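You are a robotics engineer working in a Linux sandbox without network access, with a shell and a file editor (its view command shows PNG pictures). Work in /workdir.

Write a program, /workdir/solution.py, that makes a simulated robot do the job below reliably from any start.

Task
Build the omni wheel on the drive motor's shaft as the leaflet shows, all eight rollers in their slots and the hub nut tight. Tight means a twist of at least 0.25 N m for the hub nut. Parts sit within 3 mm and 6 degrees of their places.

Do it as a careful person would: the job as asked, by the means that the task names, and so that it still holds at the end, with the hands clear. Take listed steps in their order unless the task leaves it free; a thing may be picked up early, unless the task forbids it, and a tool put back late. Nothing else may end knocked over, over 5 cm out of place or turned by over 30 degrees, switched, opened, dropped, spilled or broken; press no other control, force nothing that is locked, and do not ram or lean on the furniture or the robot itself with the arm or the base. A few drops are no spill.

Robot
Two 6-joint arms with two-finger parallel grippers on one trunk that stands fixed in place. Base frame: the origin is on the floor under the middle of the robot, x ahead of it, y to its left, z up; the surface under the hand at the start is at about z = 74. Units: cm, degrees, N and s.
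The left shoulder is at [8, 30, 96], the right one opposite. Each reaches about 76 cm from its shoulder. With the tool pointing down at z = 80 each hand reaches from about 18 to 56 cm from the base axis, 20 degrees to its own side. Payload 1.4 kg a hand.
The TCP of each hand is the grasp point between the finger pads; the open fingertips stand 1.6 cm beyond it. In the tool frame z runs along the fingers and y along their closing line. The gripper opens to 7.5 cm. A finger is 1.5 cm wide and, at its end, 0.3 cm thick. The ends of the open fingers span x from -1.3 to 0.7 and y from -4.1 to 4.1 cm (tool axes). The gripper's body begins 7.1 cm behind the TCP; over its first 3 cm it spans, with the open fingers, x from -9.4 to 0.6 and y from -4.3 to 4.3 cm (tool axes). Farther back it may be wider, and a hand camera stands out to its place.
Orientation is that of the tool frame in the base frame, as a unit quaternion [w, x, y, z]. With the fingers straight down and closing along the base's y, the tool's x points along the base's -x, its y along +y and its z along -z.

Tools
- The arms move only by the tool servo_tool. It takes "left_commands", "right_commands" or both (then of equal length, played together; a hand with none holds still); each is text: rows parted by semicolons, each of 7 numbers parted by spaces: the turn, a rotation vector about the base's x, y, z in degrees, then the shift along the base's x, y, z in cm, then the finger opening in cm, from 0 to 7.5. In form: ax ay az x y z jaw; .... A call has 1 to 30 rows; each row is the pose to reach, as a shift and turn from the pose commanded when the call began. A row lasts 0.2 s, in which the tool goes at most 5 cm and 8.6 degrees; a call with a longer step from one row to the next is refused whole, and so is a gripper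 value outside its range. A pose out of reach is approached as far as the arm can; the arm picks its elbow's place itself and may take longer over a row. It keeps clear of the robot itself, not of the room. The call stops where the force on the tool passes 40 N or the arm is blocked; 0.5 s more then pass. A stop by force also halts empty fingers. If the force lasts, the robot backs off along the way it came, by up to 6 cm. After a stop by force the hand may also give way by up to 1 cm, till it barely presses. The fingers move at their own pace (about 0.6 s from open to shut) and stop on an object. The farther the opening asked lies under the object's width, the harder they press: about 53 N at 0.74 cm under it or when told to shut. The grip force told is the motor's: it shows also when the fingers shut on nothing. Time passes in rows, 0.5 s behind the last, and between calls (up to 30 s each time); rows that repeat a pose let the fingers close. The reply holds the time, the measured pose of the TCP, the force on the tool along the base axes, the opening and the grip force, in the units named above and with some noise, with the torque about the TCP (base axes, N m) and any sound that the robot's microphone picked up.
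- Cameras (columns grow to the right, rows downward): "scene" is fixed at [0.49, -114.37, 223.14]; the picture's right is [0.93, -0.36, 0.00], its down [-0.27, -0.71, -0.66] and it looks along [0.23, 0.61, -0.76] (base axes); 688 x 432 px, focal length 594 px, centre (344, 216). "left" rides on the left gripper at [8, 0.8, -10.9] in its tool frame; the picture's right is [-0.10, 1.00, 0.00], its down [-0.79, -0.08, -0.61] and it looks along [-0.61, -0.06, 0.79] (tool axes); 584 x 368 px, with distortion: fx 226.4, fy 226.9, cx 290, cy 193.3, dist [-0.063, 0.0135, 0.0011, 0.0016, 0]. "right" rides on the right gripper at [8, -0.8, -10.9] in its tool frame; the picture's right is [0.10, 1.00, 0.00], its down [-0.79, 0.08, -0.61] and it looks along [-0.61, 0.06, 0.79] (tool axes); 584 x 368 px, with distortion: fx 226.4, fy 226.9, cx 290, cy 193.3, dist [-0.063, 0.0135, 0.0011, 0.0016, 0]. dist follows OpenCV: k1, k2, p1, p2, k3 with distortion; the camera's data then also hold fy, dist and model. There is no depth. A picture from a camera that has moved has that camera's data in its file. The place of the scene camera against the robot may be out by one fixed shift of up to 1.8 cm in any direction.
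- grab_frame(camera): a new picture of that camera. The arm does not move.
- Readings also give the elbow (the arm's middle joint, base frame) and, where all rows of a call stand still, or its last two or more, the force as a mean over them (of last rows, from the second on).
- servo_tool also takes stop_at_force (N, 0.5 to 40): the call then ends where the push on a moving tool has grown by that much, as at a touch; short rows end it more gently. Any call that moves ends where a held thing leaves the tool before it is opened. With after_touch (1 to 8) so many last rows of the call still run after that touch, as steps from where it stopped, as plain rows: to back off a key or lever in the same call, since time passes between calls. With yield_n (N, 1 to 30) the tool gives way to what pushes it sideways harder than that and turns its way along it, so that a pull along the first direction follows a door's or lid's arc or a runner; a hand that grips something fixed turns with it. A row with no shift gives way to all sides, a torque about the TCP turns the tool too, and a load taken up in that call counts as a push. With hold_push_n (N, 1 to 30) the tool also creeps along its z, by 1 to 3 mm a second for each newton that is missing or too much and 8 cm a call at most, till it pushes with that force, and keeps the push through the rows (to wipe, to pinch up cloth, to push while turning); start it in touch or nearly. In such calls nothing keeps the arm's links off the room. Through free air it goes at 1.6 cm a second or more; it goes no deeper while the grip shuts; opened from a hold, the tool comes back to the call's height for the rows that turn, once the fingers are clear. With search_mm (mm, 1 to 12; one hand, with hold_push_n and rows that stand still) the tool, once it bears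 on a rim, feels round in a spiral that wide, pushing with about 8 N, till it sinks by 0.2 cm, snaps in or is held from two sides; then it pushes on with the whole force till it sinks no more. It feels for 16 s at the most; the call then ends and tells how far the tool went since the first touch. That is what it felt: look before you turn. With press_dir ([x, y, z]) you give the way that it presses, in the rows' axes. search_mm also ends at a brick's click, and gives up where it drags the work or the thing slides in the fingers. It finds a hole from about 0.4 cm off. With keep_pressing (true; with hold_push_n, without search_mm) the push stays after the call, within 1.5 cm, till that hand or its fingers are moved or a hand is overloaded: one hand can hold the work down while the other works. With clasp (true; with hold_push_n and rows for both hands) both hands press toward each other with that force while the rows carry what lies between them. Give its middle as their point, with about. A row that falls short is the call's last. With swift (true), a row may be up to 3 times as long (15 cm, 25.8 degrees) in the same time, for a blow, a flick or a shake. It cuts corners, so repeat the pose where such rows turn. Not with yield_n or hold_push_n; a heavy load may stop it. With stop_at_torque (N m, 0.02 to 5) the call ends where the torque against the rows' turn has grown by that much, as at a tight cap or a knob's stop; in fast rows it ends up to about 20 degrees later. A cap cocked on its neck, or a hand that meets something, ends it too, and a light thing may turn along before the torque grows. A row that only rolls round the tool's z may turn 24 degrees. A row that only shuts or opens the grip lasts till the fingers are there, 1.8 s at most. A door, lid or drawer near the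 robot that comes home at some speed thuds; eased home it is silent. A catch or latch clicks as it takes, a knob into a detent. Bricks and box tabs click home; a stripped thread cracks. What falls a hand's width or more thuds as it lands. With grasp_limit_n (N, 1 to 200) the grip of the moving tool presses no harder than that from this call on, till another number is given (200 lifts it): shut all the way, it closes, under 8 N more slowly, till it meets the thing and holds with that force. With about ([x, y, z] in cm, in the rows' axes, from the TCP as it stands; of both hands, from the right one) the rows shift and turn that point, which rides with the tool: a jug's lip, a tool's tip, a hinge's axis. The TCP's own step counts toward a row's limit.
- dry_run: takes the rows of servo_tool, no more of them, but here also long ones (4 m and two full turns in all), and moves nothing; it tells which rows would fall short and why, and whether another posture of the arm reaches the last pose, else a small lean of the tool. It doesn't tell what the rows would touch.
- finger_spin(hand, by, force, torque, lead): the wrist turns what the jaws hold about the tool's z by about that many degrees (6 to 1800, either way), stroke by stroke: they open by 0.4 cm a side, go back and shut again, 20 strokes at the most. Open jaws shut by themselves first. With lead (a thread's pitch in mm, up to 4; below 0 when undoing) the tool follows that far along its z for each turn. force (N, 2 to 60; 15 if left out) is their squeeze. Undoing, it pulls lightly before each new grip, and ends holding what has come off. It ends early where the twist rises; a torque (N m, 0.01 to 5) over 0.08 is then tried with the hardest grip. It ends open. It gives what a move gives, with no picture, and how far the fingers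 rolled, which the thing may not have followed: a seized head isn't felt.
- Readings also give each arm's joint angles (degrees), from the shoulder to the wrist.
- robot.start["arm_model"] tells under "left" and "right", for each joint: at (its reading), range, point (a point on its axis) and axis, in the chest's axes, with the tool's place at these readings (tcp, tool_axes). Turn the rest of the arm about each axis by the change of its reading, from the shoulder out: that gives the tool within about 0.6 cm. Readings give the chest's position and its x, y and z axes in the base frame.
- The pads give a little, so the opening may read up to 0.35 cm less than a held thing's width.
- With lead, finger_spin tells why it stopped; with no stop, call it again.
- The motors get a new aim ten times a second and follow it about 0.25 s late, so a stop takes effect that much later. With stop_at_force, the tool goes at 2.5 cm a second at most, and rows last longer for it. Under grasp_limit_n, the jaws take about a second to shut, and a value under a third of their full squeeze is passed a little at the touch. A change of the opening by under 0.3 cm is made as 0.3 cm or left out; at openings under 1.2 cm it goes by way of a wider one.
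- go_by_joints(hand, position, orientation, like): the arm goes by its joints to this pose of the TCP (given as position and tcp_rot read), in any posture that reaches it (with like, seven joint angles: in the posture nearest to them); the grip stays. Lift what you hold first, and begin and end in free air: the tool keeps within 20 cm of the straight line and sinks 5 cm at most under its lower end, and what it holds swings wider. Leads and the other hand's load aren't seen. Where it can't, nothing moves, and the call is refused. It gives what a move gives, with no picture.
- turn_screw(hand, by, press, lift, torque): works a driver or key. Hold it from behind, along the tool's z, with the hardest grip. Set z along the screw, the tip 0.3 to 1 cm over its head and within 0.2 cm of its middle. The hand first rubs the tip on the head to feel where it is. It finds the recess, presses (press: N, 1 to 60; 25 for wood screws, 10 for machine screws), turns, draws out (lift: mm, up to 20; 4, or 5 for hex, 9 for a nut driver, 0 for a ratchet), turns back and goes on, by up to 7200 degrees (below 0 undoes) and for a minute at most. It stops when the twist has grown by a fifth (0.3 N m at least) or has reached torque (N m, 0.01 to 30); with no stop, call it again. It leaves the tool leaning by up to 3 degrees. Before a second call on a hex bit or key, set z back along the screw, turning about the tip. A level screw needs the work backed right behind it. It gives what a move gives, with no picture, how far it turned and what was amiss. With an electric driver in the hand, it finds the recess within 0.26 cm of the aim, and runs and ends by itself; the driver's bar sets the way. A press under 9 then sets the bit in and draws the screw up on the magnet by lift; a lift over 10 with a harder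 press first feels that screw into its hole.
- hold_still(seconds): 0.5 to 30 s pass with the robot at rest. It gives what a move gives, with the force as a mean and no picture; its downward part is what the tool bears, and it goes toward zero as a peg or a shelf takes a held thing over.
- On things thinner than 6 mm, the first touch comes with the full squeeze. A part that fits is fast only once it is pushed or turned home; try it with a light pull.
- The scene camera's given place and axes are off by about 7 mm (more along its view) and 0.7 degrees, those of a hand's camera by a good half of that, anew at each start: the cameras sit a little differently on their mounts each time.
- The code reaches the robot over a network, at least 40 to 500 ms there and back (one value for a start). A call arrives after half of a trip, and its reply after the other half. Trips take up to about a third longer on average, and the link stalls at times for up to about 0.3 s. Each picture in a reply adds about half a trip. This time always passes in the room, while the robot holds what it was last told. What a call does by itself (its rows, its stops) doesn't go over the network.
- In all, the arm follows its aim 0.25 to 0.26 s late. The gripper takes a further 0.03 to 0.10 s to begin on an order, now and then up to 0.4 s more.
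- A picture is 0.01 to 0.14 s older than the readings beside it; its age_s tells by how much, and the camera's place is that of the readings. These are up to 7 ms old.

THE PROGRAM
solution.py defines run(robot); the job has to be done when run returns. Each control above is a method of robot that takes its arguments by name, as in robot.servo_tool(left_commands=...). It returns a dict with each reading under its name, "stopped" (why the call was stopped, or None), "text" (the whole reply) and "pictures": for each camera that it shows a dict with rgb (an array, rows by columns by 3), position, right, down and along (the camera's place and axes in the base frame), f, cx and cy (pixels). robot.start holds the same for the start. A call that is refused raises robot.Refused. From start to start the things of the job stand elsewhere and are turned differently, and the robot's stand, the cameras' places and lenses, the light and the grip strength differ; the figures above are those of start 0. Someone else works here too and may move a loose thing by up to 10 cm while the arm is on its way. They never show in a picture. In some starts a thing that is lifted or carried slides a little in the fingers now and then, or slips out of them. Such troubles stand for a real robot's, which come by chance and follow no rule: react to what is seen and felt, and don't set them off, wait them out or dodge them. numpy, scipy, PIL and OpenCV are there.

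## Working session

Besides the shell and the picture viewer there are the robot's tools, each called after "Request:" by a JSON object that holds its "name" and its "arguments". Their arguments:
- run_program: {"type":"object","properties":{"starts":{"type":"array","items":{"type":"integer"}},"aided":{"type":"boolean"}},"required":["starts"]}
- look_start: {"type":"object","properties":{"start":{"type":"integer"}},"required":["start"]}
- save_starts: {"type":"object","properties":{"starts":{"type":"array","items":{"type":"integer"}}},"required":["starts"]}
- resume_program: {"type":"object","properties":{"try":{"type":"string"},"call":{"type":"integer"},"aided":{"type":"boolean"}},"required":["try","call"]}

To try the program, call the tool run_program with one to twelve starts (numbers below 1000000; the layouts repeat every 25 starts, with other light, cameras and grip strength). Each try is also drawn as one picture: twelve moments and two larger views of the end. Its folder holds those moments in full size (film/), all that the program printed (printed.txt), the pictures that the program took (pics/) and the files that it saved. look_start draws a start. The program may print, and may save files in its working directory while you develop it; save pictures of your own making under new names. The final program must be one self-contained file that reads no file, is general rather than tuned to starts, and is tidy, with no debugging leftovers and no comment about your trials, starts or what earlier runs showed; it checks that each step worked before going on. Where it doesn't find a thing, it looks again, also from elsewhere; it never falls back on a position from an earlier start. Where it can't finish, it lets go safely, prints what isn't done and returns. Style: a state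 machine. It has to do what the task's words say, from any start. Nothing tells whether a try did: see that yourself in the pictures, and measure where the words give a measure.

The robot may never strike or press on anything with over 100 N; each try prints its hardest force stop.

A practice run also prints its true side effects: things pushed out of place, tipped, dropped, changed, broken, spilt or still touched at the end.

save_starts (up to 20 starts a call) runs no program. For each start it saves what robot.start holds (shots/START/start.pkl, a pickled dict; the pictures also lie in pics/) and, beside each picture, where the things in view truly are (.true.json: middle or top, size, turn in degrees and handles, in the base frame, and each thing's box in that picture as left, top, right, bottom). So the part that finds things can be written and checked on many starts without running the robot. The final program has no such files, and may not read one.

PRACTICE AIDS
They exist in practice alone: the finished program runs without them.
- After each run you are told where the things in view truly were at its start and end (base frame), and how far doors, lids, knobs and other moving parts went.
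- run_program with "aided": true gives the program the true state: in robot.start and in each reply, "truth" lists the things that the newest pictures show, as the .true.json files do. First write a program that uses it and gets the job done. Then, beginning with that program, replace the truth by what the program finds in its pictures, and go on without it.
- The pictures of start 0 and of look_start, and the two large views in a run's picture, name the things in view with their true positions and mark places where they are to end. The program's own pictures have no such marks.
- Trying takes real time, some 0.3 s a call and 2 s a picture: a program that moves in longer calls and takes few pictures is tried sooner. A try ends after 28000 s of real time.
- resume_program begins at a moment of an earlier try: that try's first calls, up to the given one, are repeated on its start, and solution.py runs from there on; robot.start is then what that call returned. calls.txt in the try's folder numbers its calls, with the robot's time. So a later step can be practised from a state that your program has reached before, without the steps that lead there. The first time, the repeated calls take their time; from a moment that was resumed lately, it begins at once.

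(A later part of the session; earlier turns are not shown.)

```bash
cd /workdir && cat src/c_view.py src/d_arm.py
```

```text
# ---------------------------------------------------------------- pictures

def contrast_table():
    """For each pair of colours, the mix of channels that steps up by one from the second to the first."""
    table = np.zeros((len(COLOURS), len(COLOURS), 3))
    for (i, inner), (o, outer) in product(enumerate(COLOURS), repeat=2):
        kept, dropped = (outer, inner) if i == DARK or (i, o) == (GREY, WOOD) else (inner, outer)
        mix = kept - unit(dropped) * (kept @ unit(dropped))     # blind to shadows on the dropped colour
        if norm(mix) < 10:
            mix = np.ones(3) * ((i == DARK) != (o == DARK))
        if mix.any():
            table[i, o] = mix / (mix @ (inner - outer)) * (inner + outer).sum() / 2
    return table


CONTRAST = contrast_table()


class View:
    """A hand camera's picture with its lens and its pose."""

    def __init__(self, picture, gain=1.0):
        self.rgb = (picture['rgb'] * gain).astype(np.float32)
        self.size = np.array(self.rgb.shape[1::-1])
        self.focal = np.array([picture['f'], picture.get('fy', picture['f'])])
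        self.centre = np.array([picture['cx'], picture['cy']])
        self.dist = np.array(picture.get('dist', np.zeros(5)), float)
        axes = np.array([picture['right'], picture['down'], picture['along']]).T
        self.pose = frame(Rotation.from_matrix(axes).as_matrix(), picture['position'])
        self.hidden = np.zeros(self.rgb.shape[:2], bool)      # covered by the hand and what it holds

    @property
    def eye(self):
        return self.pose[:3, 3]

    def project(self, points):
        X = (points - self.eye) @ self.pose[:3, :3]
        xy = X[..., :2] / np.maximum(X[..., 2:], 0.3)
        x, y = np.moveaxis(xy / np.maximum(norm(xy)[..., None] / 2.5, 1), -1, 0)
        k1, k2, p1, p2 = self.dist[:4]
        r2 = x * x + y * y
        g = 1 + k1 * r2 + k2 * r2 * r2
        return np.stack([x * g + 2 * p1 * x * y + p2 * (r2 + 2 * x * x),
                         y * g + p1 * (r2 + 2 * y * y) + 2 * p2 * x * y], -1) * self.focal + self.centre

    def rays(self, pixels):
        K = np.array([[self.focal[0], 0, self.centre[0]], [0, self.focal[1], self.centre[1]], [0, 0, 1]])
        xy = cv2.undistortPoints(np.array(pixels, float).reshape(-1, 1, 2), K, self.dist).reshape(-1, 2)
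        return unit(np.c_[xy, np.ones(len(xy))]) @ self.pose[:3, :3].T

    def ground(self, pixels, height):
        """Where the pixels' rays meet a level plane."""
        rays = self.rays(pixels)
        return self.eye + rays * ((height - self.eye[2]) / np.minimum(rays[:, 2], -1e-3))[:, None]

    def open_at(self, pixels, hidden=None):
        """Which pixels lie in the picture and are not covered."""
        u, v = np.moveaxis(np.clip(pixels.round(), 0, self.size - 1).astype(int), -1, 0)
        inside = ((pixels > 2) & (pixels < self.size - 3)).all(-1)
        return inside & ~(self.hidden if hidden is None else hidden)[v, u]

    def outline(self, things, solids=()):
        mask = np.zeros(self.rgb.shape[:2], np.uint8)
        for corners in [carry(t.pose, c) for t in things for c in t.shape.corners] + list(solids):
            hull = cv2.convexHull((self.project(corners) * 8).round().astype(np.int32))
            cv2.fillConvexPoly(mask, hull, 1, shift=3)
        return mask

    @cached_property
    def hues(self):
        """Each pixel's nearest colour regardless of brightness; all colourless ones count as grey."""
        rgb = cv2.GaussianBlur(self.rgb, (0, 0), 0.7) + 0.5
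        known = COLOURS[:DARK] / COLOURS[:DARK].sum(1, keepdims=True)
        hues = ((known ** 2).sum(1) - 2 * (rgb / rgb.sum(2, keepdims=True)) @ known.T).argmin(2)
        return np.where((hues == WOOD) & (rgb.mean(2) < 28), GREY, hues)

    def blobs(self, colour, least, most, known):
        """Table points of the patches of a colour, other than on known things, with an area (cm2) in the range."""
        alike = (GREY, DARK, STEEL) if colour in (GREY, STEEL) else (colour,)
        taken = self.outline([], [carry(t.pose, corners) for t in known
                                  for corners, c in zip(t.shape.corners, t.shape.colours) if c in alike])
        mask = (self.hues == min(colour, GREY)) & ~self.hidden & (cv2.dilate(taken, np.ones((5, 5))) == 0)
        if colour == DARK:
            mask &= cv2.GaussianBlur(self.rgb.mean(2), (0, 0), 0.7) < 62
        mask = cv2.morphologyEx(mask.astype(np.uint8), cv2.MORPH_OPEN if colour == DARK else cv2.MORPH_CLOSE,
                                np.ones((3, 3)))
        count, labels, stats, _ = cv2.connectedComponentsWithStats(mask)
        for k in 1 + np.flatnonzero(stats[1:count, cv2.CC_STAT_AREA] > 30):
            pixels = np.argwhere(labels == k)[:, ::-1]
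            middle = pixels.mean(0)
            a, b, c = self.ground(middle + [[0, 0], [1, 0], [0, 1]], TABLE + 1)
            area = len(pixels) * norm(np.cross(b - a, c - a))
            if least < area < most and (a[:2] > BENCH[0]).all() and (a[:2] < BENCH[1]).all():
                yield a

    def match(self, shape, pose, turns, reach):
        """Slides the shape's outline over the table; gives the best score (up to 1) and its pose."""
        colour = min(shape.colours[0], GREY)
        pad = reach + 1
        layers = [np.pad(np.where(self.hidden, 0.5, self.hues == c).astype(np.float32), pad, constant_values=0.5)
                  for c in (colour, WOOD)]
        best = (-1.0, pose)
        for T in pose @ rot(2, np.asarray(turns, float)):
            body = self.outline([Thing(shape, T)])
            grown = cv2.dilate(body, np.ones((11, 11)))
            ring = grown - cv2.dilate(body, np.ones((5, 5)))
            if body.sum() < 20 or ring.sum() < 20:
                continue
            u, v, w, h = cv2.boundingRect(grown)
            window = np.s_[v + pad - reach:v + h + pad + reach, u + pad - reach:u + w + pad + reach]
            scores = sum(cv2.matchTemplate(layer[window], (mask[v:v + h, u:u + w] / mask.sum()).astype(np.float32),
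                                           cv2.TM_CCORR) for layer, mask in zip(layers, (body, ring))) - 1
            _, score, _, offset = cv2.minMaxLoc(scores)
            if score > best[0]:
                middle = np.array([u + w / 2, v + h / 2])
                start, end = self.ground([middle, middle + offset - reach], T[2, 3] + 0.5)
                best = (score, shift(*(end - start)) @ T)
        return best


class Fit:
    """Moves a rigid group of things till their edges lie on those of a picture.

    The first thing starts at the prior pose and is held to it by the covariance sigma of turn and shift.
    seen is how much edge should show, quality the share of it that was found.
    """

    def __init__(self, view, group, others, prior, sigma, ranges=(12, 8, 5, 3, 2, 2), hidden=None):
        self.view, self.group, self.others, self.shape = view, group, others, group[0].shape
        self.hidden = view.hidden if hidden is None else hidden
        self.pose, self.bias = prior, 0.0       # the bias is how far all edges seem pushed outward
        self.quality = self.evidence = self.seen = 0.0
        self.information = np.zeros((6, 6))
        stiffness = np.diag([0.0] * 6 + [6.0])
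        stiffness[:6, :6] = inv(sigma)
        for k, reach in enumerate(ranges):
            if k in (0, len(ranges) - 2) and not self.sample_edges():
                return
            target, strength = self.measure(reach)
            for _ in range(3):
                miss, J = self.linearise(target)
                weight = self.share * np.minimum(strength / 0.2, 1) / ((0.35 * reach) ** 2 + (1.4 * miss) ** 2)
                H = J.T @ (J * weight[:, None])
                pull = J.T @ (weight * miss) + stiffness @ np.r_[gap(self.pose, prior), self.bias]
                step = -np.linalg.solve(H + stiffness, pull)
                self.pose, self.bias = nudge(self.pose, step), self.bias + step[6]
        self.information = H[:6, :6] - np.outer(H[6, :6], H[6, :6]) / (H[6, 6] + stiffness[6, 6])
        found = self.share * (strength > 0) * (np.abs(miss) < 1.0)
        self.seen = self.share[self.signed].sum()
        self.quality = found[self.signed].sum() / max(self.seen, 4.0)
        self.evidence = (found * np.minimum(strength / 0.1, 1) - 0.4 * self.share).sum()

    @property
    def motion(self):
        return self.pose @ inv(self.group[0].pose)

    def adopt(self, things):
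        """Moves the things as the fit has moved its group."""
        motion = self.motion
        for thing in things:
            thing.pose = motion @ thing.pose

    def sample_edges(self):
        """Lists the edge points that should show, with their outward normals and colours."""
        view = self.view
        group = [thing.moved(self.motion) for thing in self.group]
        edges = np.vstack([np.c_[carry(t.pose, t.shape.edges[:, :3]),
                                 (t.shape.edges[:, 3:12].reshape(-1, 3) @ t.pose[:3, :3].T).reshape(-1, 9),
                                 t.shape.edges[:, 12]] for t in group])
        sight = edges[:, :3] - view.eye
        first, second = (edges[:, 6:9] * sight).sum(1) < 0, (edges[:, 9:12] * sight).sum(1) < 0
        smooth = (edges[:, 6:9] * edges[:, 9:12]).sum(1) > 0.9
        keep = np.where(smooth, first != second, first | second)
        keep &= view.open_at(view.project(edges[:, :3]), self.hidden)
        if keep.sum() < 8:
            return False
        edges, sight = edges[keep], sight[keep]
        pixels = view.project(edges[:, :3])
        along = view.project(edges[:, :3] + edges[:, 3:6] * edges[:, 12:]) - pixels
        normal = unit(along[:, ::-1] * [1, -1])
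        rays = view.rays(pixels + np.array([-1.6, -0.25, 0.25, 1.6])[:, None, None] * normal)
        depth, colour, facing = cast(group + self.others, view.eye, rays)
        depth, colour, facing = np.minimum(depth, 1e3).reshape(4, -1), colour.reshape(4, -1), facing.reshape(4, -1, 3)
        flip = depth[2] < depth[1]
        inner, outer = np.where(flip, colour[[2, 1]], colour[[1, 2]])
        shows = (inner != outer) | ((facing[1] * facing[2]).sum(1) < 0.8) | (np.abs(depth[1] - depth[2]) > 0.8)
        keep = (shows & (colour[0] == colour[1]) & (colour[2] == colour[3]) & (inner != WOOD)
                & (np.abs(depth[1:3].min(0) - norm(sight)) < 0.6))
        self.points = carry(inv(self.pose), edges[keep, :3])
        self.normal = np.where(flip[:, None], -normal, normal)[keep]
        self.mix = CONTRAST[inner[keep], outer[keep]]
        self.signed = self.mix.any(1)
        self.shady = ((inner == DARK) & (outer == GREY))[keep]      # grey in the shade can be the darker one
        self.share = np.minimum(norm(along[keep]) / 4, 1)
        return keep.sum() >= 8

    def measure(self, reach):
        """Seeks each edge along its normal; gives the pixels found and their strength, zero for none."""
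        pixels = self.view.project(carry(self.pose, self.points))
        offsets = np.arange(-reach - 2, reach + 2.01, 0.5)
        track = pixels[:, None] + offsets[:, None] * self.normal[:, None]
        across = self.normal[:, None, ::-1] * [1, -1]
        rgb = sum(cv2.remap(self.view.rgb, (track + k * across).astype(np.float32), None, cv2.INTER_LINEAR)
                  for k in (-1, 0, 1)) / 3
        light = rgb.sum(2) + 15
        contrast = (rgb * self.mix[:, None]).sum(2) / light.mean(1, keepdims=True)
        signal = np.where(self.signed[:, None], contrast, np.log(light))
        slope = -2 * gaussian_filter1d(signal, 1.2, axis=1, order=1)
        slope = np.where(self.signed[:, None], slope, np.abs(slope) * (reach <= 2))
        slope = np.where(self.shady[:, None] & (slope < 0), -0.7 * slope, slope)
        peak = (slope > 0.04) & (slope >= np.roll(slope, 1, 1)) & (slope >= np.roll(slope, -1, 1))
        score = slope * np.exp(-0.5 * (offsets / reach) ** 2) * peak * self.view.open_at(track, self.hidden)
        best = score[:, 4:-4].argmax(1) + 4
        a, b, c = (slope[np.arange(len(best)), best + k] for k in (-1, 0, 1))
        good = score[np.arange(len(best)), best] > 0
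        offset = offsets[best] + good * 0.25 * (a - c) / np.minimum(a - 2 * b + c, -1e-6)
        return pixels + offset[:, None] * self.normal, b * good

    def linearise(self, target):
        points = carry(self.pose, self.points)
        arm = points - self.pose[:3, 3]
        moves = [np.cross(np.radians(e), arm) for e in np.eye(3)] + list(np.eye(3))
        pixels = self.view.project(points)
        J = [((self.view.project(points + 0.01 * move) - pixels) * self.normal).sum(1) / 0.01 for move in moves]
        miss = ((pixels - target) * self.normal).sum(1) + self.bias * self.signed
        return miss, np.stack(J + [1.0 * self.signed], 1)


def best_fit(view, group, others, priors, sigma, enough, **options):
    """The best of the fits from several poses; one whose quality is enough ends the search."""
    fits = []
    for prior in priors:
        fits.append(Fit(view, group, others, prior, sigma, **options))
        if fits[-1].quality > enough:
            return fits[-1]
    return max(fits, key=lambda fit: fit.evidence)


def spread(turn, move, pose=np.eye(4)):
    """Covariance from the spreads of turn and shift along the axes of a pose."""
    A = np.kron(np.eye(2), pose[:3, :3])
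    return A @ np.diag(np.r_[np.ones(3) * turn, np.ones(3) * move] ** 2) @ A.T


# ---------------------------------------------------------------- arms

class Arm:
    """One arm: its kinematics, the error of its readings, and moves that allow for friction."""

    UPPER, FORE, WRIST = 26.4, np.hypot(24.5, 6.0), 7.4
    BEND = np.degrees(np.arctan2(6.0, 24.5))
    WRIST_TO_TCP = shift(4.4, 0, 16.63)
    LOW = np.array([-100.0, -40.0, 27.0, -86.0, -80.0, -115.0])
    HIGH = np.array([100.0, 100.0, 160.0, 86.0, 80.0, 115.0])
    BACKLASH = np.array([0.17, 0, 0, 0.12, 0.12, 0.12])       # how far a link trails its motor
    FRICTION = np.array([0.45, 1.25, 0.52, 0.72, 0.72, 0.72])   # how far a link trails its aim
    STIFFNESS = np.radians([80.0, 80.0, 80.0, 10.0, 10.0, 10.0])   # N m for each degree
    LEVER = np.array([0.9, 0.9, 0.6, 0.4, 0.3, 0.15])         # cm at the tool for each degree

    def __init__(self, robot, name):
        self.robot, self.name = robot, name
        self.side = 1 if name == 'left' else -1
        self.base = np.array([6.0, 30.0 * self.side, 96.0])
        self.error = np.zeros(12)             # offsets of the joints, the base and the tool
        self.sag, self.friction = np.array([0, -0.2, 0, 0, 0, 0]), self.FRICTION
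        self.held, self.held_width = None, 0.0
        self.gain = np.ones(3)
        self.q = self.aim = self.backward(self.read_pose(robot.start))
        self.jaw = 7.5
        self.take_readings(robot.start)
        self.given_mount = inv(self.read_pose(robot.start)) @ View(robot.start['pictures'][name]).pose
        self.mount = self.given_mount

    def forward(self, q):
        a = np.moveaxis(q, -1, 0)
        return (shift(*self.base) @ rot(2, a[0]) @ shift(2.0) @ rot(1, a[1]) @ shift(0, 0, self.UPPER)
                @ rot(1, a[2] - self.BEND) @ shift(0, 0, self.FORE) @ rot(1, a[3] + self.BEND)
                @ shift(0, 0, self.WRIST) @ DOWN @ rot(0, a[4]) @ rot(2, a[5]) @ DOWN @ self.WRIST_TO_TCP)

    def backward(self, T):
        """Joint angles for a pose; a pose out of reach gives an elbow beyond its limit."""
        T = T @ inv(self.WRIST_TO_TCP)
        x, y, z = np.moveaxis(T[..., :3, 3] - self.base, -1, 0)
        azimuth = np.arctan2(y, x)
        M = rot(2, -np.degrees(azimuth)) @ T @ DOWN
        pitch = np.arctan2(M[..., 0, 2], M[..., 2, 2])
        r, z = np.hypot(x, y) - 2 + self.WRIST * np.sin(pitch), z + self.WRIST * np.cos(pitch)
        c = (r * r + z * z - self.UPPER ** 2 - self.FORE ** 2) / (2 * self.UPPER * self.FORE)
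        e = np.arccos(np.clip(c, -1, 1))
        shoulder = np.arctan2(r, z) - np.arctan2(self.FORE * np.sin(e), self.UPPER + self.FORE * np.cos(e))
        elbow = e + np.radians(self.BEND)
        return np.degrees(np.stack([azimuth, shoulder, elbow, np.pi + pitch - shoulder - elbow,
                                    np.arcsin(np.clip(-M[..., 1, 2], -1, 1)),
                                    np.arctan2(M[..., 1, 0], M[..., 1, 1])], -1))

    def true_pose(self, q, error=None):
        e = self.error if error is None else error
        return shift(*e[6:9]) @ self.forward(q + e[:6]) @ shift(*e[9:])

    def joints(self, T):
        """The readings at which the tool truly has pose T."""
        e = self.error
        return self.backward(shift(*-e[6:9]) @ T @ shift(*-e[9:])) - e[:6]

    def room(self, q):
        """Degrees left to the nearest joint limit."""
        return np.minimum(q - self.LOW, self.HIGH - q).min(-1)

    @property
    def pose(self):
        return self.true_pose(self.q)

    def read_pose(self, reply):
        w, x, y, z = reply[self.name + '_tcp_rot']
        return frame(Rotation.from_quat([x, y, z, w]).as_matrix(), reply[self.name + '_position'])

    def take_readings(self, reply):
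        self.motors = self.backward(self.read_pose(reply))
        self.q = np.clip(self.q, self.motors - self.BACKLASH, self.motors + self.BACKLASH)
        self.width, self.twist = reply[self.name + '_width'], reply[self.name + '_torque'][2]
        if self.held:
            self.held.pose = self.pose @ self.held.grip

    @property
    def slipped(self):
        return self.held is not None and self.width < self.held_width - 0.8

    def play(self, aims, rest=0, **options):
        """Sends joint aims as rows, then rests on the last; tells whether all of them ran."""
        aims = [row for a, b in zip([self.aim, *aims], aims) for row in self.between(a, b, 4.5)] + [aims[-1]] * rest
        for first in range(0, len(aims), 30):
            batch = np.array(aims[first:first + 30])
            rows = gap(self.forward(batch), self.forward(self.aim))
            text = ';'.join(' '.join('%.3f' % v for v in (*row, self.jaw)) for row in rows)
            reply = self.robot.servo_tool(**{self.name + '_commands': text}, **options)
            self.take_readings(reply)
            self.aim = self.motors if reply['stopped'] else batch[-1]
            if self.slipped:
                raise Setback('the %s slipped out of the fingers' % self.held.shape.name)
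            if reply['stopped']:
                return False
        return True

    def between(self, start, end, stride):
        """Joint aims from start to end, no more than stride cm apart."""
        poses = self.forward(np.linspace(start, end, 9))
        steps = gap(poses[1:], poses[:-1])
        count = 8 * max(norm(steps[:, 3:]).max() / stride, norm(steps[:, :3]).max() / min(2.5 * stride, 7.5))
        return list(np.linspace(start, end, int(count) + 2)[1:])

    def lead(self, start, end):
        """How far the aims must lead the joints to bring them from start to rest at end."""
        return self.sag + self.friction * np.clip((end - start) * self.LEVER / 0.02, -1, 1)

    def ramp(self, start, end, lead, stride):
        """Aims that first build up the lead, so that all joints set off together, and then take them to the end."""
        return [start + lead] + self.between(start + lead, end + lead, stride)

    def sweep(self, waypoints, rest=3):
        """Runs through the waypoints without feedback."""
        legs = [leg for leg in zip([self.q] + waypoints, waypoints) if np.ptp(leg, axis=0).max() > 0.05]
        aims = [aim for leg in legs for aim in self.ramp(*leg, self.lead(*leg), 3.5)] or [self.aim]
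        if not self.play(aims, rest):
            raise Setback('the %s arm was stopped on its way' % self.name)
        for start, end in legs:
            self.q = np.where(np.abs(end - start) > 0.8, self.motors - np.sign(end - start) * self.BACKLASH, self.q)

    def glide(self, T):
        """Goes straight to a nearby pose in free air, learning how far the joints stay off their aims."""
        goal = self.joints(T)
        if self.room(goal) < -1:
            raise Setback('the %s arm cannot reach there' % self.name)
        way = np.sign(goal - self.q) * (np.abs(goal - self.q) > 0.25)
        lead = np.where(way != 0, self.sag + way * self.friction, self.aim - self.q)
        if not self.play(self.ramp(self.q, np.where(way != 0, goal, self.q), lead, 0.8), 3):
            raise Setback('the %s arm was stopped on its way' % self.name)
        short = np.clip(goal - self.q, -0.5, 0.5)
        self.sag = np.clip(self.sag + 0.15 * short * (way != 0), -1, 1)
        self.friction = np.clip(self.friction + 0.15 * short * way, 0.4 * self.FRICTION, 2 * self.FRICTION)

    def jacobian(self, point):
        """Shift of a point of the tool for one degree of each joint."""
        return 100 * (carry(self.true_pose(self.q + 0.01 * np.eye(6)), point) - carry(self.pose, point))

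    def give(self, point, force):
        """How far the aims must lead the joints to bear on a point of the tool with a force."""
        return np.degrees(self.jacobian(point)) @ force / 100 / self.STIFFNESS

    def trim(self, point, goal, tolerance, slack):
        """Creeps with the finest joints till a point of the tool is at the goal, its height within slack."""
        fine = [0, 2, 3]
        for _ in range(6):
            miss = goal - carry(self.pose, point)
            miss[2] -= np.clip(miss[2], -slack, slack)
            if norm(miss) < tolerance:
                return
            J, want = self.jacobian(point)[fine], np.zeros(6)
            want[fine] = np.linalg.solve(J @ J.T + 0.002 * np.eye(3), J @ miss)
            way, size = np.sign(want), np.minimum(np.abs(want), 1.0)
            stuck = self.friction - way * (self.aim - self.q - self.sag)
            if (stuck[fine] < -0.8).any():
                return      # something is in the way
            self.play([self.aim + way * np.minimum(3 * size, 0.8 * np.maximum(stuck, 0) + 0.7 * size)], 2)

    def swung_up(self, T, rise):
        """The pose from which the shoulder alone lowers the tool to pose T."""
        swing = np.degrees(rise / (norm(T[:2, 3] - self.base[:2]) - 2))
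        return self.true_pose(self.joints(T) - swing * np.eye(6)[1])

    def dip(self, point, height, force):
        """Lowers a point of the tool with the shoulder alone, so that friction cannot lead it aside."""
        aim = self.aim.copy()
        aim[1] = (self.q + self.sag + self.friction + self.give(point, -force * UP))[1]
        aim[1] += (height - carry(self.pose, point)[2]) / self.jacobian(point)[1, 2]
        self.play(self.between(self.aim, aim, 0.45), 2)

    def bear(self, point, steps, **options):
        """Goes through steps of a tool pose and a force, with which a point of the tool bears on what it meets."""
        aims, q = [], self.q
        for T, force in steps:
            goal, push = self.joints(T), self.give(point, force)
            lead = self.sag + push + self.friction * np.clip((goal - q) / 0.15 + push / 0.3, -1, 1)
            aims, q = aims + self.ramp(q, goal, lead, 0.3) + [goal + lead] * 2, goal
        self.play(aims, **options)

    def relax(self):
        """Takes all push off whatever the tool touches."""
        self.play(self.between(self.aim, self.q + self.sag, 0.6), 1)

    def shut(self, force=200):
        self.jaw = 0.0
        self.play([self.aim], 2, grasp_limit_n=force)

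    def hold(self, part, grip):
        self.held, self.held_width, part.grip, part.cradle = part, self.width, grip, None

    def let_go(self, opening):
        if self.held:
            self.held.grip, self.held = None, None
        self.relax()
        self.jaw = opening
        self.play([self.aim], 2)

    def snap(self):
        view = View(self.robot.grab_frame(camera=self.name)['pictures'][self.name], self.gain)
        view.arm, view.q, view.width = self, self.q, self.width
        return self.place_view(view)

    def place_view(self, view):
        """Gives a picture the camera's true pose and marks what the hand covers."""
        tool = self.true_pose(view.q)
        view.pose = tool @ self.mount
        view.fingers = [Thing(shape, tool @ shift(0, side * view.width / 2)) for shape, side in zip(FINGERS, (1, -1))]
        view.palm = view.outline([], [carry(tool, PALM)]) > 0
        view.hand = cv2.dilate(view.outline(view.fingers) | view.palm, np.ones((5, 5))) > 0
        view.hidden = cv2.dilate(view.outline([self.held] if self.held else []), np.ones((5, 5))) > 0
        view.hidden |= cv2.dilate(view.hand.astype(np.uint8), np.ones((3, 3))) > 0
        return view

    def calibrate_camera(self, views):
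        """Sets the white balance by the table top and the camera's place on the hand by its fingers."""
        pixels = np.mgrid[10:views[0].size[0] - 10:8, 10:views[0].size[1] - 10:8].reshape(2, -1).T
        wood = []
        for view in views:
            spot = view.ground(pixels, TABLE)[:, :2]
            u, v = pixels[view.open_at(pixels) & ((spot > BENCH[0] + 5) & (spot < BENCH[1] - 5)).all(1)].T
            wood.append(view.rgb[v, u])
        wood = np.vstack(wood)
        light = wood.sum(1, keepdims=True) + 1
        gain = COLOURS[WOOD] / np.median(wood / light, 0) / np.median(light)
        self.gain = self.gain * gain
        for view in views:
            view.rgb *= gain.astype(np.float32)
        for ranges in ((16, 10, 6, 3, 2.1), (4, 3, 2.1, 2.1)):
            shifts, weights = [], []
            for view in views:
                tool = self.true_pose(view.q)
                base = cv2.dilate(view.palm.astype(np.uint8), np.ones((21, 21))) > 0
                fit = Fit(view, view.fingers, [], view.fingers[0].pose, spread(0.1, 0.5), ranges, base)
                shifts.append(carry(inv(tool) @ fit.motion @ tool, [0, 0, 0.5]) - [0, 0, 0.5])
                weights.append(fit.quality)
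            good = np.array(weights) >= np.median(weights)
            self.mount = shift(*-np.median(np.array(shifts)[good], 0)) @ self.mount
            for view in views:
                self.place_view(view)
```

```bash
cd /workdir && cat src/e_bench.py src/f_plan.py
```

```text
# ---------------------------------------------------------------- finding things

AREAS = {HALF: (25, 170), COVER: (25, 170), NUT: (9, 50), MOTOR: (60, 400), CRADLE: (60, 330), ROLLER: (2.5, 45)}
GOOD_FIT = 0.55
SIDESTEPS = shift([1, -1, 0, 0], [0, 0, 1, -1])
ROLLER_SEATS = ['roller %d' % (k + 1) for k in range(8)]
SEATS = {'half': (HALF, np.eye(4)), **{seat: (ROLLER, slot) for seat, slot in zip(ROLLER_SEATS, SLOTS)},
         'cover': (COVER, shift(0, 0, HUB)), 'nut': (NUT, shift(0, 0, HUB + COVER_HEIGHT))}     # in order of assembly


def new_group(shape, pose=np.eye(4)):
    """A thing, and if it is a cradle also the rollers in it."""
    group = [Thing(shape, pose)]
    for seat in CRADLE_SEATS if shape is CRADLE else ():
        group.append(Thing(ROLLER, pose @ seat))
        group[-1].cradle = group[0]
    return group


def is_real(fit):
    """Whether a fit shows its thing. A roller's plain outline also fits shadows, so its edges must be clear."""
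    clear = fit.quality > 0.65 and fit.seen > 13 and fit.evidence > 0.42 * fit.seen
    return clear if fit.shape is ROLLER else fit.quality > GOOD_FIT


def sightings(view, group, known, sigma):
    """Fits of a group that stands on the table to the patches of its colour."""
    shape, found = group[0].shape, []
    period = {HALF: 45, COVER: 45, NUT: 1}.get(shape, shape.period)     # of its rough outline
    for spot in view.blobs(shape.colours[0], *AREAS[shape], known):
        reach = (7 if shape is MOTOR else 3) * view.focal[0] / norm(spot - view.eye)
        turns = range(0, period, 9 if period < 90 else 15)
        score, pose = view.match(shape, shift(*spot[:2], TABLE), turns, int(np.clip(reach, 6, 70)))
        if score > 0.2:
            score, pose = view.match(shape, pose, [-5, -2, 0, 2, 5], 8)
        if score > 0.3:
            others = {HALF: [45.0], COVER: [45.0], NUT: [10.0, 20.0], CRADLE: [180.0] * (len(group) < 5)}
            poses = pose @ rot(2, np.array([0.0] + others.get(shape, [])))
            fit = best_fit(view, group, known, poses, sigma, 1, ranges=(8, 5, 3, 2))
            fit.score, fit.relative = score + fit.quality, inv(view.pose) @ fit.pose
            if fit.quality > GOOD_FIT and fit.score > 1.25:
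                found.append(fit)
    return found


def stray_sightings(view, part, known):
    """Fits of a part that may have fallen onto something to the patches of its colour."""
    shape, found = part.shape, []
    for spot in view.blobs(shape.colours[0], AREAS[shape][0] / 2, AREAS[shape][1] * 2, known):
        places = []
        for rise in (0, 1.5, COLLAR, COLLAR + 2):
            place = view.eye + (spot - view.eye) * (view.eye[2] - part.table_height - rise) / (view.eye[2] - spot[2])
            if rise == 0 or any(t.shape.distance(carry(inv(t.pose), [place - 2 * UP]), 3)[0] < 2.5 for t in known):
                places.append(place)
        turns = rot(2, np.arange(0, shape.period, min(shape.period / 6, 30.0)))
        poses = [shift(*place) @ turn for place in places for turn in turns]
        fit = best_fit(view, [part], known, poses, spread([8, 8, 20], 1.0), 1, ranges=(12, 8, 6, 4, 3, 2, 2))
        fit.score = fit.evidence
        if fit.quality > 0.65 and fit.seen > 10 and is_real(fit):
            found.append(fit)
    return found


def clusters(fits, shape, count):
    """Groups the sightings of a shape by place; gives the best groups, each with its best sighting first."""
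    groups = []
    for fit in sorted((f for f in fits if f.shape is shape), key=lambda f: -f.score * min(f.seen, 150)):
        fit.pose = fit.view.pose @ fit.relative
        near = [g for g in groups if norm(g[0].pose[:2, 3] - fit.pose[:2, 3]) < min(9, 2 * shape.radius)]
        if near:
            near[0].append(fit)
        else:
            groups.append([fit])
    return sorted(groups, key=lambda g: -sum(f.score * min(f.seen, 150) for f in g))[:count]


def calibrate(arms, groups):
    """Finds the arms' errors that make all sightings of each thing agree on one level pose; gives these poses."""
    fits = [f for group in groups for f in group]
    owner = np.array([k for k, group in enumerate(groups) for _ in group])
    readings = np.array([f.view.q for f in fits])
    in_tool = np.array([f.view.arm.mount @ f.relative for f in fits])
    period = np.array([45.0 if f.shape in (HALF, COVER) else f.shape.period for f in fits])
    weights = np.array([np.linalg.cholesky(inv(4 * inv(f.information + 0.01 * np.eye(6)) + spread(0.3, 0.07))).T
                        for f in fits])
    usual = np.tile([1.5, 2, 2, 3, 3, 3, 1.5, 1.5, 1.5, 0.08, 0.08, 0.25], 2)

    def misses(x):
        seen = in_tool.copy()
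        for arm, error in zip(arms, x[:24].reshape(2, 12)):
            own = [f.view.arm is arm for f in fits]
            seen[own] = arm.true_pose(readings[own], error) @ in_tool[own]
        px, py, turn = x[24:].reshape(-1, 3)[owner].T
        miss = gap(seen, shift(px, py, TABLE) @ rot(2, heading(seen) - wrap(heading(seen) - turn, period)))
        miss = np.einsum('nij,nj->ni', weights, miss)
        return np.r_[(miss / (1 + (miss ** 2).sum(1, keepdims=True) / 12) ** 0.25).ravel(), x[:24] / usual]

    places = [(*g[0].pose[:2, 3], heading(g[0].pose)) for g in groups]
    x = least_squares(misses, np.r_[arms[0].error, arms[1].error, np.ravel(places)], max_nfev=25).x
    for arm, error in zip(arms, x[:24].reshape(2, 12)):
        arm.error = error
    return [shift(px, py, TABLE) @ rot(2, turn) for px, py, turn in x[24:].reshape(-1, 3)]


class Bench:
    """What is known of the things. Each look corrects it for the arm that took the picture."""

    COUNTS = {MOTOR: 1, HALF: 1, COVER: 1, CRADLE: 2, NUT: 1}

    def __init__(self):
        self.motor, self.cradles, self.loose, self.mounted = None, [], [], {}
        self.missing = []       # groups of things, each at its last known place

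    def things(self, *but):
        known = [self.motor, *self.cradles, *self.loose, *self.mounted.values()]
        return [t for t in known if t and t.grip is None and t not in but]

    def add(self, group):
        self.cradles += [t for t in group if t.shape is CRADLE]
        self.loose += [t for t in group if t.shape is not CRADLE]

    def lose(self, group):
        self.cradles = [t for t in self.cradles if t not in group]
        self.loose = [t for t in self.loose if t not in group]
        self.mounted = {seat: t for seat, t in self.mounted.items() if t not in group}
        self.missing.append(group)

    def group(self, part):
        """The cradle and all in it if the part lies in one, else the part alone."""
        return [part.cradle, *(t for t in self.loose if t.cradle is part.cradle)] if part.cradle else [part]

    def seat_pose(self, seat):
        base = self.mounted['half'].pose if 'half' in self.mounted else self.motor.pose @ shift(0, 0, COLLAR)
        return base @ SEATS[seat][1]

    def offset(self, seat, pose):
        """Where a pose is from a seat, along the base axes."""
        return pose[:3, 3] - self.seat_pose(seat)[:3, 3]

    def next_seats(self):
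        """The empty seats of the leaflet's next step."""
        empty = [seat for seat in SEATS if seat not in self.mounted]
        return [seat for seat in empty if SEATS[seat][0] is SEATS[empty[0]][0]]

    def free_spots(self, radius):
        """Places on the table well away from all things, those that both arms reach best first."""
        spots = np.array(sorted(product(range(28, 53, 4), range(-40, 41, 4), [TABLE + 0.3]),
                                key=lambda spot: np.hypot(spot[0] - 36, spot[1])))
        need = radius + 4
        free = norm(spots - self.motor.place) > need + HALF.radius
        for thing in self.things():
            free &= thing.shape.distance(carry(inv(thing.pose), spots), need) >= need
        return spots[free, :2]

    def map_out(self, arms, views, fits):
        """Calibrates the arms by the sightings and lists where the things are."""
        groups = [group for shape, count in self.COUNTS.items() for group in clusters(fits, shape, count)]
        if not groups or groups[0][0].shape is not MOTOR:
            raise Setback('the motor is not to be seen')
        found = [new_group(group[0].shape, pose) for group, pose in zip(groups, calibrate(arms, groups))]
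        for view in views:
            view.arm.place_view(view)
        self.motor, self.cradles, self.loose, self.missing = found[0][0], [], [], []
        for group in found[1:]:
            self.add(group)
        for shape, count in self.COUNTS.items():
            for _ in range(count - sum(group[0].shape is shape for group in found)):
                self.lose(new_group(shape, self.motor.pose))

    def see_held(self, view):
        """Notes how the held part lies in the fingers, where it can slide and pivot."""
        arm, part = view.arm, view.arm.held
        slides = product((0, -0.7, 0.7), (0, -0.7, 0.7), (0.0, -18.0, 18.0))
        poses = [arm.pose @ shift(x, 0, z + 1) @ rot(1, pivot) @ shift(0, 0, -1) @ part.grip for x, z, pivot in slides]
        sigma = spread([1, 4, 8 if part.shape is NUT else 1.5], [0.25, 0.05, 0.25], arm.pose)
        others, options = view.fingers + self.things(), dict(ranges=(10, 6, 4, 3, 2, 2), hidden=view.hand)
        fit = best_fit(view, [part], others, poses[:1], sigma, 1, **options)
        if fit.seen > 14 and fit.quality < 0.6:
            slid = best_fit(view, [part], others, poses[1:], sigma, 1, **options)
            fit = slid if slid.quality > 0.6 and slid.evidence > fit.evidence + 4 else fit
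        if fit.seen > 14 and fit.quality > 0.45:
            part.pose, part.grip = fit.pose, inv(arm.pose) @ fit.pose
            arm.place_view(view)

    def see_wheel(self, view):
        """Corrects where the motor and all on it are; tells whether they were seen."""
        wheel = [part for seat, part in self.mounted.items() if seat != 'nut'] or [self.motor]
        prior = level(wheel[0].pose, TABLE + COLLAR * bool(self.mounted))
        poses = [prior, *SIDESTEPS @ prior]
        fit = best_fit(view, wheel, self.things(*wheel), poses, spread([0.5, 0.5, 2], [0.6, 0.6, 0.25]), GOOD_FIT)
        if fit.quality > 0.45:
            fit.adopt([self.motor, *self.mounted.values()])
        return fit.quality > 0.45

    def see_loose(self, view, group):
        """Corrects where a loose part or a cradle lies; tells whether it was seen."""
        first = group[0]
        if first.place[2] < first.table_height + 0.7 and tilt(first.pose) < 4:
            prior, sigma = level(first.pose, first.table_height), spread([0.5, 0.5, 6], [0.6, 0.6, 0.2])
        else:
            prior, sigma = first.pose, spread(5, 0.4)
        turns = rot(2, np.array([10.0, -10, 10, -10]) * (first.shape is NUT))
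        poses = [prior, view.match(first.shape, prior, [0], 25)[1], *SIDESTEPS @ prior @ turns]
        fit = best_fit(view, group, self.things(*group), poses, sigma, 0.8)
        if is_real(fit):
            fit.adopt(group)
        return is_real(fit)

    def see_side(self, view, part):
        """Tells by a found part's inner edges which side of it is up."""
        shape = part.shape
        rim = shape.middles[norm(shape.middles[:, :2]).argmax(), 2]
        poses = [part.pose, part.pose @ shift(0, 0, 2 * rim) @ OVER][::-1 if part.overturned else 1]
        turns = rot(2, np.array([0, shape.period / 2]))
        up, over = (best_fit(view, [part], self.things(part), pose @ turns, spread(3, 0.5), 1) for pose in poses)
        (over if over.evidence > 0.9 * up.evidence else up).adopt([part])

    def see_alone(self, view, part):
        """The fit by itself of a part that should lie in a seat or a cradle."""
        turn, move = ([0.5, 4, 4], [0.08, 0.3, 0.3]) if part.shape is ROLLER else ([1, 1, 6], [0.1, 0.1, 0.3])
        poses = part.pose @ shift(0, 0, [0, 0.5]) @ rot(2, np.array([0, 15.0 * (part.shape is NUT)]))
        sigma = spread(turn, move, part.pose)
        return best_fit(view, [part], self.things(part), poses, sigma, 0.8, ranges=(8, 5, 3, 2, 2))

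    def spot(self, view, group):
        """Fits that may be the missing group, the likeliest first."""
        fits = [] if group[0].shape is ROLLER else sightings(view, group, self.things(), spread([1, 1, 5], [1, 1, 0.3]))
        if not fits and group[0].shape is not CRADLE:
            fits = stray_sightings(view, group[0], self.things())
        return sorted(fits, key=lambda fit: -fit.score)


# ---------------------------------------------------------------- planning

def hand_points():
    """Points of the hand: x, y, z, the finger they move with, and the clearance they need."""
    points = []
    for z in (1.6, 1.25, 0.9, 0.5, 0.1, -0.35, -0.8, -1.5, -2.2, -3.0, -3.8, -4.6, -5.3):
        front, thickness = (np.interp(-z, -FINGER_SECTIONS[:, 0], FINGER_SECTIONS[:, k]) for k in (2, 3))
        back = np.interp(z, (-5.3, -3.7, -0.8, 1.6), (-9.4, -6.5, -2.7, -0.67))      # it flares where no camera sees it
        for x, y, side in product(np.linspace(back, front, 5 - int(0.6 * back)), (0, thickness), (1, -1)):
            points.append((x, side * y, z, side, 0.06 + 0.06 * (1.6 - z)))
    points += [(x, y, -7.2, 0, 1.0) for x in np.linspace(-9, 0.6, 7) for y in np.linspace(-6, 6, 9)]
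    points += [(8.8, 0, -11.9, 0, 2.8), (5.5, 0, -14, 0, 2.0), (-4.4, 0, -13, 0, 5.0), (-4.4, 0, -17, 0, 5.0)]
    return np.array(points)


HAND = hand_points()
STAND = Thing(Shape('stand', [(box(-20, 17, -50, 50, 80, 91), DARK)]), np.eye(4))    # with room to see past it
BERTH = Shape('berth', [(lathe((12, 0), (12, 16)), DARK)])      # round the motor, for the wrist of a hand that lies low


def clearance(poses, opening, obstacles, most, load=None):
    """How much more room than it needs the hand has at each pose, up to most."""
    points, needs = HAND[:, :3] + HAND[:, 3:4] * [0, opening / 2, 0], HAND[:, 4]
    if load:
        extra = carry(load.grip, load.shape.edges[::max(1, len(load.shape.edges) // 250), :3])
        points, needs = np.vstack([points, extra]), np.r_[needs, np.zeros(len(extra))]
    points, needs = carry(poses, points).reshape(-1, 3), np.tile(needs, len(poses))
    room = np.minimum(points[:, 2] - TABLE - needs, most)
    for thing in [STAND, *obstacles]:
        if (norm(poses[:, :3, 3] - thing.place) < thing.shape.radius + 23).any():
            room = np.minimum(room, thing.shape.distance(carry(inv(thing.pose), points), needs + most) - needs)
    return room.reshape(len(poses), -1).min(1)


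def backed_off(poses, distance):
    """Tool poses drawn back as nearly upward as the fingers can slide off what is between them."""
    closing = poses[..., :3, 1]
    way = unit(UP - closing * closing[..., 2:])
    return shift(*np.moveaxis(way * distance, -1, 0)) @ poses


def pinch(lean, height, inset):
    """Tool pose that pinches a part's axis at a height, the inset from the fingertips, leaning along its x."""
    return shift(0, 0, height) @ rot(1, -lean) @ DOWN @ shift(0.025 + 0.354 * inset, 0, inset - 1.6)


def tip_inset(lean, depth):
    """The inset at which the leaning fingertips end the given depth under the pinch."""
    s, c = np.sin(np.radians(lean)), np.cos(np.radians(lean))
    return (depth - 0.66 * np.abs(s)) / (c + 0.354 * s)


def nut_grip(lean):
    return pinch(lean, 1.15, tip_inset(lean, 0.8))


@dataclass(eq=False)
class Handling:
    """How a kind of part is held and seated. Heights count from its seat.

    The fits are closer than the arm can aim. So a part is set down slanted and a little aside,
    dragged till its low edge catches, and only then levelled and pressed home.
    """
    width: float              # between the fingers
    opening: float            # of the jaws on their way to it
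    release: float            # of the jaws on letting go
    grips: np.ndarray         # tool poses in the part's frame
    grip_costs: np.ndarray
    turns: np.ndarray         # turns of the part that make no difference
    hover: float              # above this height it moves freely
    entry: float              # at this height the close fit begins
    home: float               # below this height it is seated
    slopes: np.ndarray        # the sides that may be slanted down
    slant: float
    aside: float              # along the slope
    drag: float               # the force that takes it back from there
    weight: float             # the force that keeps it down meanwhile
    sink: float               # how far it then goes in before it is levelled
    push: float               # the force that presses it home
    rest: float = 0.0         # at this height it is let go
    play: float = 0.6         # how far aside it may seem when it is seated
    turn_costs: object = 0.0

    def rate(self, arm, pose, grips, obstacles, opening, rise):
        """For each grip, the cost of holding a part at this pose in the best way, and the turn that takes."""
        tools = pose @ self.turns[None] @ grips[:, None]
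        room = np.minimum(arm.room(arm.joints(tools)), arm.room(arm.joints(shift(0, 0, rise) @ tools)))
        cost = np.where(room > 1.5, np.maximum(12 - room, 0) ** 2 / 50 + self.turn_costs, np.inf)
        free = np.full(cost.shape, 0.2)
        for distance in (0.1, 1.0, 2.5):
            alive = np.isfinite(cost) & (free > -0.3)
            if alive.any():
                poses = backed_off(tools[alive], distance)
                free[alive] = np.minimum(free[alive], clearance(poses, opening, obstacles, 0.2))
        cost += np.where(free > -0.3, 40 * (0.2 - free) ** 2, np.inf)
        return cost.min(1), self.turns[cost.argmin(1)]

    def rate_taking(self, arm, part, bench):
        obstacles = bench.things() if part.shape in (HALF, COVER) else bench.things(part)
        return self.rate(arm, part.pose, self.grips, obstacles, self.opening, 2.5)

    def rate_seating(self, arm, parts, seat, grips, bench):
        pose = bench.seat_pose(seat)
        itself = [Thing(parts[0].shape, pose)] if parts[0].shape in (HALF, COVER) else []
        return self.rate(arm, pose, grips, bench.things(*parts) + itself, self.release, self.hover)

    def is_home(self, offset):
        return norm(offset[:2]) < self.play and -0.5 < offset[2] < self.home


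LEANS = np.arange(-10.0, 51.0, 5.0)
LEAN_COSTS = ((LEANS - 16) / 18) ** 2
ROLLS = np.arange(-36.0, 37.0, 3.0)
QUARTERS = rot(2, 90.0 * np.arange(4))
DIAGONALS = unit(np.array([(1, 1, 0), (1, -1, 0), (-1, 1, 0), (-1, -1, 0)], float))
HANDLING = {
    HALF: Handling(
        width=2.55, opening=4.2, release=3.8, turns=QUARTERS,
        grips=pinch(LEANS, 2.1, tip_inset(LEANS, 0.78)), grip_costs=LEAN_COSTS,
        hover=STUD_TOP - COLLAR + 0.7, entry=SQUARE_TOP - COLLAR, home=0.45,
        slopes=DIAGONALS, slant=5, aside=0.3, drag=3, weight=1.5, sink=0.4, push=6),
    ROLLER: Handling(
        width=2.45, opening=3.6, release=3.15,
        turns=np.vstack([rot(0, ROLLS), rot(2, 180.0) @ rot(0, ROLLS)]), turn_costs=np.tile((ROLLS / 16) ** 2, 2),
        grips=np.vstack([pinch(LEANS, 0, 0.8), pinch(LEANS, 0, 0.55)]), grip_costs=np.r_[LEAN_COSTS, LEAN_COSTS + 1],
        hover=2.6, entry=1.37, home=0.25, play=0.35,
        slopes=np.array([(1.0, 0, 0), (-1, 0, 0)]), slant=7, aside=-0.25, drag=3, weight=0.5, sink=0.9, push=2.5),
    COVER: Handling(
        width=5.1, opening=6.6, release=6.2, turns=QUARTERS,
        grips=np.vstack([rot(2, turn) @ pinch(LEANS, 1.3, tip_inset(LEANS, 0.62)) for turn in (0.0, 45.0)]),
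        grip_costs=np.tile(LEAN_COSTS, 2), hover=STUD_TOP - COLLAR - HUB + 1.3, entry=BOSS_TOP - HUB, home=0.25,
        slopes=DIAGONALS, slant=5, aside=0.45, drag=3, weight=1.5, sink=0.4, push=6),
    NUT: Handling(
        width=4.65, opening=6.4, release=6.4, turns=rot(2, 30.0 * np.arange(12)),
        grips=nut_grip(LEANS), grip_costs=LEAN_COSTS,
        hover=3.4, entry=STUD_TOP - COLLAR - HUB - COVER_HEIGHT, rest=0.8, home=1.2,
        slopes=DIAGONALS, slant=9, aside=0.25, drag=2.5, weight=3, sink=0.4, push=4.5),
}

STEEP = np.array([40.0, 45.0, 50.0])     # an overturned part is taken at a steep lean, to leave room for turning it
BY_A_SPOKE = dict(
    width=0.6, opening=2.2, release=3.2, turns=rot(2, 45.0 * np.arange(8)), grip_costs=(50 - STEEP) / 5,
    grips=rot(2, 202.5) @ shift(-4.0) @ OVER @ pinch(STEEP, -0.4, tip_inset(STEEP, 0.95)))
OVERTURNED = {
    HALF: replace(HANDLING[HALF], **BY_A_SPOKE),
    COVER: replace(HANDLING[COVER], **BY_A_SPOKE),
    NUT: replace(HANDLING[NUT], grips=OVER @ pinch(STEEP, -0.8, tip_inset(STEEP, 0.75)), grip_costs=(50 - STEEP) / 5),
}


def handling(part):
    return (OVERTURNED if part.overturned else HANDLING)[part.shape]


class Job:
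    """One part's way into a seat, or onto the table if the seat is None: the arm and how it takes hold."""

    def __init__(self, cost, arm, part, seat, grip, turn):
        self.cost, self.arm, self.part, self.seat, self.grip = cost, arm, part, seat, grip
        self.handling, self.overturned = handling(part), part.overturned
        self.turn_from, self.turn_to = turn, np.eye(4)
        self.slope = np.zeros(3)

    @property
    def grasp(self):
        return self.part.pose @ self.turn_from @ self.grip


def plan_job(bench, arms, last_arm, failures):
    """The next job: the hardest of those that the next step takes, as its neighbours would make it harder."""
    seats = bench.next_seats()
    parts = [part for part in bench.loose if part.shape is SEATS[seats[0]][0]]
    parts = [part for part in parts if part.place[2] > TABLE + 5] or parts      # what lies on the wheel goes first
    way, jobs, relays = handling(parts[0]), {}, {}
    whims = np.random.default_rng(sum(failures.values())).random(len(way.grips))       # a new try takes a new grip
    for arm in arms:
        seatings = [way.rate_seating(arm, parts, seat, way.grips, bench)[0] + 2 * failures[arm.name, seat]
                    for seat in seats]
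        for i, part in enumerate(parts):
            takings, turns = way.rate_taking(arm, part, bench)
            for j, (seat, seating) in enumerate([*zip(seats, seatings), (None, 0)]):
                costs = takings + seating + way.grip_costs + min(failures[arm.name, seat], 2) * whims
                k = costs.argmin()
                best, key = (jobs, (i, j)) if seat else (relays, i)
                if key not in best or costs[k] < best[key].cost:
                    best[key] = Job(costs[k], arm, part, seat, way.grips[k], turns[k])
    costs = np.minimum([[jobs[i, j].cost for j in range(len(seats))] for i in range(len(parts))], 100)
    pairs = list(zip(*linear_sum_assignment(costs)))
    direct = [jobs[pair] for pair in pairs if np.isfinite(jobs[pair].cost)]
    if direct:
        return max(direct, key=lambda job: min(job.cost, 5) + 1.5 * (job.arm is last_arm))
    return min((relays[i] for i, _ in pairs), key=lambda job: job.cost)


def plan_stroke(arms, seat_pose):
    """The arm and the tool poses, from the nut, of the longest clockwise stroke."""
    best = (-np.inf, None, None)
    for arm, lean in product(arms, np.arange(0.0, 41.0, 5.0)):
        tools = rot(2, np.arange(360, -360, -6.4)) @ nut_grip(lean)
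        room = arm.room(arm.joints(shift(0, 0, [[0], [3.5]]) @ seat_pose @ tools)).min(0)
        for first, end in np.flatnonzero(np.diff(np.r_[0, room > 4, 0])).reshape(-1, 2):
            count = min(end - first, 29)
            first += (end - first - count) // 2
            merit = count - abs(lean - 10) / 5 + min(room[first:first + count].min(), 12) / 6
            if count > 5 and merit > best[0]:
                best = (merit, arm, tools[first:first + count])
    if best[1] is None:
        raise Setback('no arm can turn the nut')
    return best[1:]


def raised(arm, q, height):
    """Joints that lift the tool to a height, drawing it in and leaning it only as far as need be."""
    T = arm.true_pose(q)
    if T[2, 3] >= height:
        return q
    plane = shift(*T[:3, 3]) @ rot(2, q[0])
    pull, lean = np.array(sorted(product(range(0, 21, 2), range(0, 41, 5)), key=lambda c: 2 * c[0] + c[1]), float).T
    options = arm.joints(plane @ shift(-pull, 0, height - T[2, 3]) @ rot(1, -lean) @ inv(plane) @ T)
    return options[np.argmax(np.minimum(arm.room(options), 3))]


def route(arm, goal, obstacles):
    """Waypoints of the lowest way to the goal joints that keeps well clear of things, if need be after a sidestep."""
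    best = (-np.inf, None)
    sidesteps = arm.joints(shift(*carry(rot(2, 45.0 * np.arange(8)), [4, 0, 1]).T) @ arm.pose)
    starts = [arm.q, *sidesteps[arm.room(sidesteps) > 0]]
    for start, height in [*product(starts, TABLE + np.array([8, 11, 15, 17.5, 20])), (arm.q, TABLE + 26)]:
        first, last = raised(arm, start, height), raised(arm, goal, height)
        across = np.linspace(first, last, 2 + int(np.abs(last - first)[3:5].max() / 35))    # a swinging wrist dips
        waypoints = [start, first, *(raised(arm, q, height) for q in across[1:-1]), last, goal]
        legs = zip([arm.q] + waypoints, waypoints)
        poses = arm.true_pose(np.array([q for leg in legs for q in arm.between(*leg, 1.2)]))
        free = clearance(poses, max(arm.width, arm.jaw), obstacles, 2.0, arm.held)
        ends = np.minimum(norm(poses[:, :3, 3] - poses[0, :3, 3]) + 2 * free[0],
                          norm(poses[:, :3, 3] - poses[-1, :3, 3]) + 2 * free[-1])
        spare = (free - np.minimum(0.5 * ends - 0.5, 1.8)).min()
        if spare >= 0:
            return waypoints
        if spare > best[0] + 0.15:
            best = (spare, waypoints)
    return best[1]


def station(arm, bearing, reach, height, lean):
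    """Joints that put the tool at a bearing (outward) and a reach from the arm's base."""
    at = shift(*arm.base[:2]) @ rot(2, 1.0 * bearing * arm.side) @ shift(reach, 0, height)
    return arm.joints(at @ rot(1, -1.0 * lean) @ DOWN)


def viewpoint(arm, target, obstacles, distance, side=0.0, slant=30.0, roll=0.0):
    """Joints from which the camera sees the target, about as asked: how far, from which side and how steeply."""
    offsets = np.array(list(product((0, -4, 4, 8, 13), range(-60, 61, 15), (0, -10, 10, 20, 30), (0, -20, 20))), float)
    far, turn, lean, twist = (offsets + [distance, side, slant, roll]).T
    bearing = np.degrees(np.arctan2(*(target - arm.base)[1::-1]))
    camera = shift(*target) @ rot(2, bearing + turn) @ rot(1, -lean) @ rot(2, twist) @ shift(0, 0, far)
    tools = camera @ rot(1, 17.0) @ DOWN @ shift(*-arm.mount[:3, 3])
    q = arm.joints(tools)
    cost = ((offsets / [4, 25, 12, 25]) ** 2).sum(1) + np.where((arm.room(q) > 3) & (tools[:, 0, 3] < 64), 0, np.inf)
    order = np.argsort(cost)[:min(40, np.isfinite(cost).sum())]
    clear = order[clearance(tools[order], 7.5, obstacles, 2.5, arm.held) > 2] if len(order) else order
    return q[clear[0]] if len(clear) else None
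```

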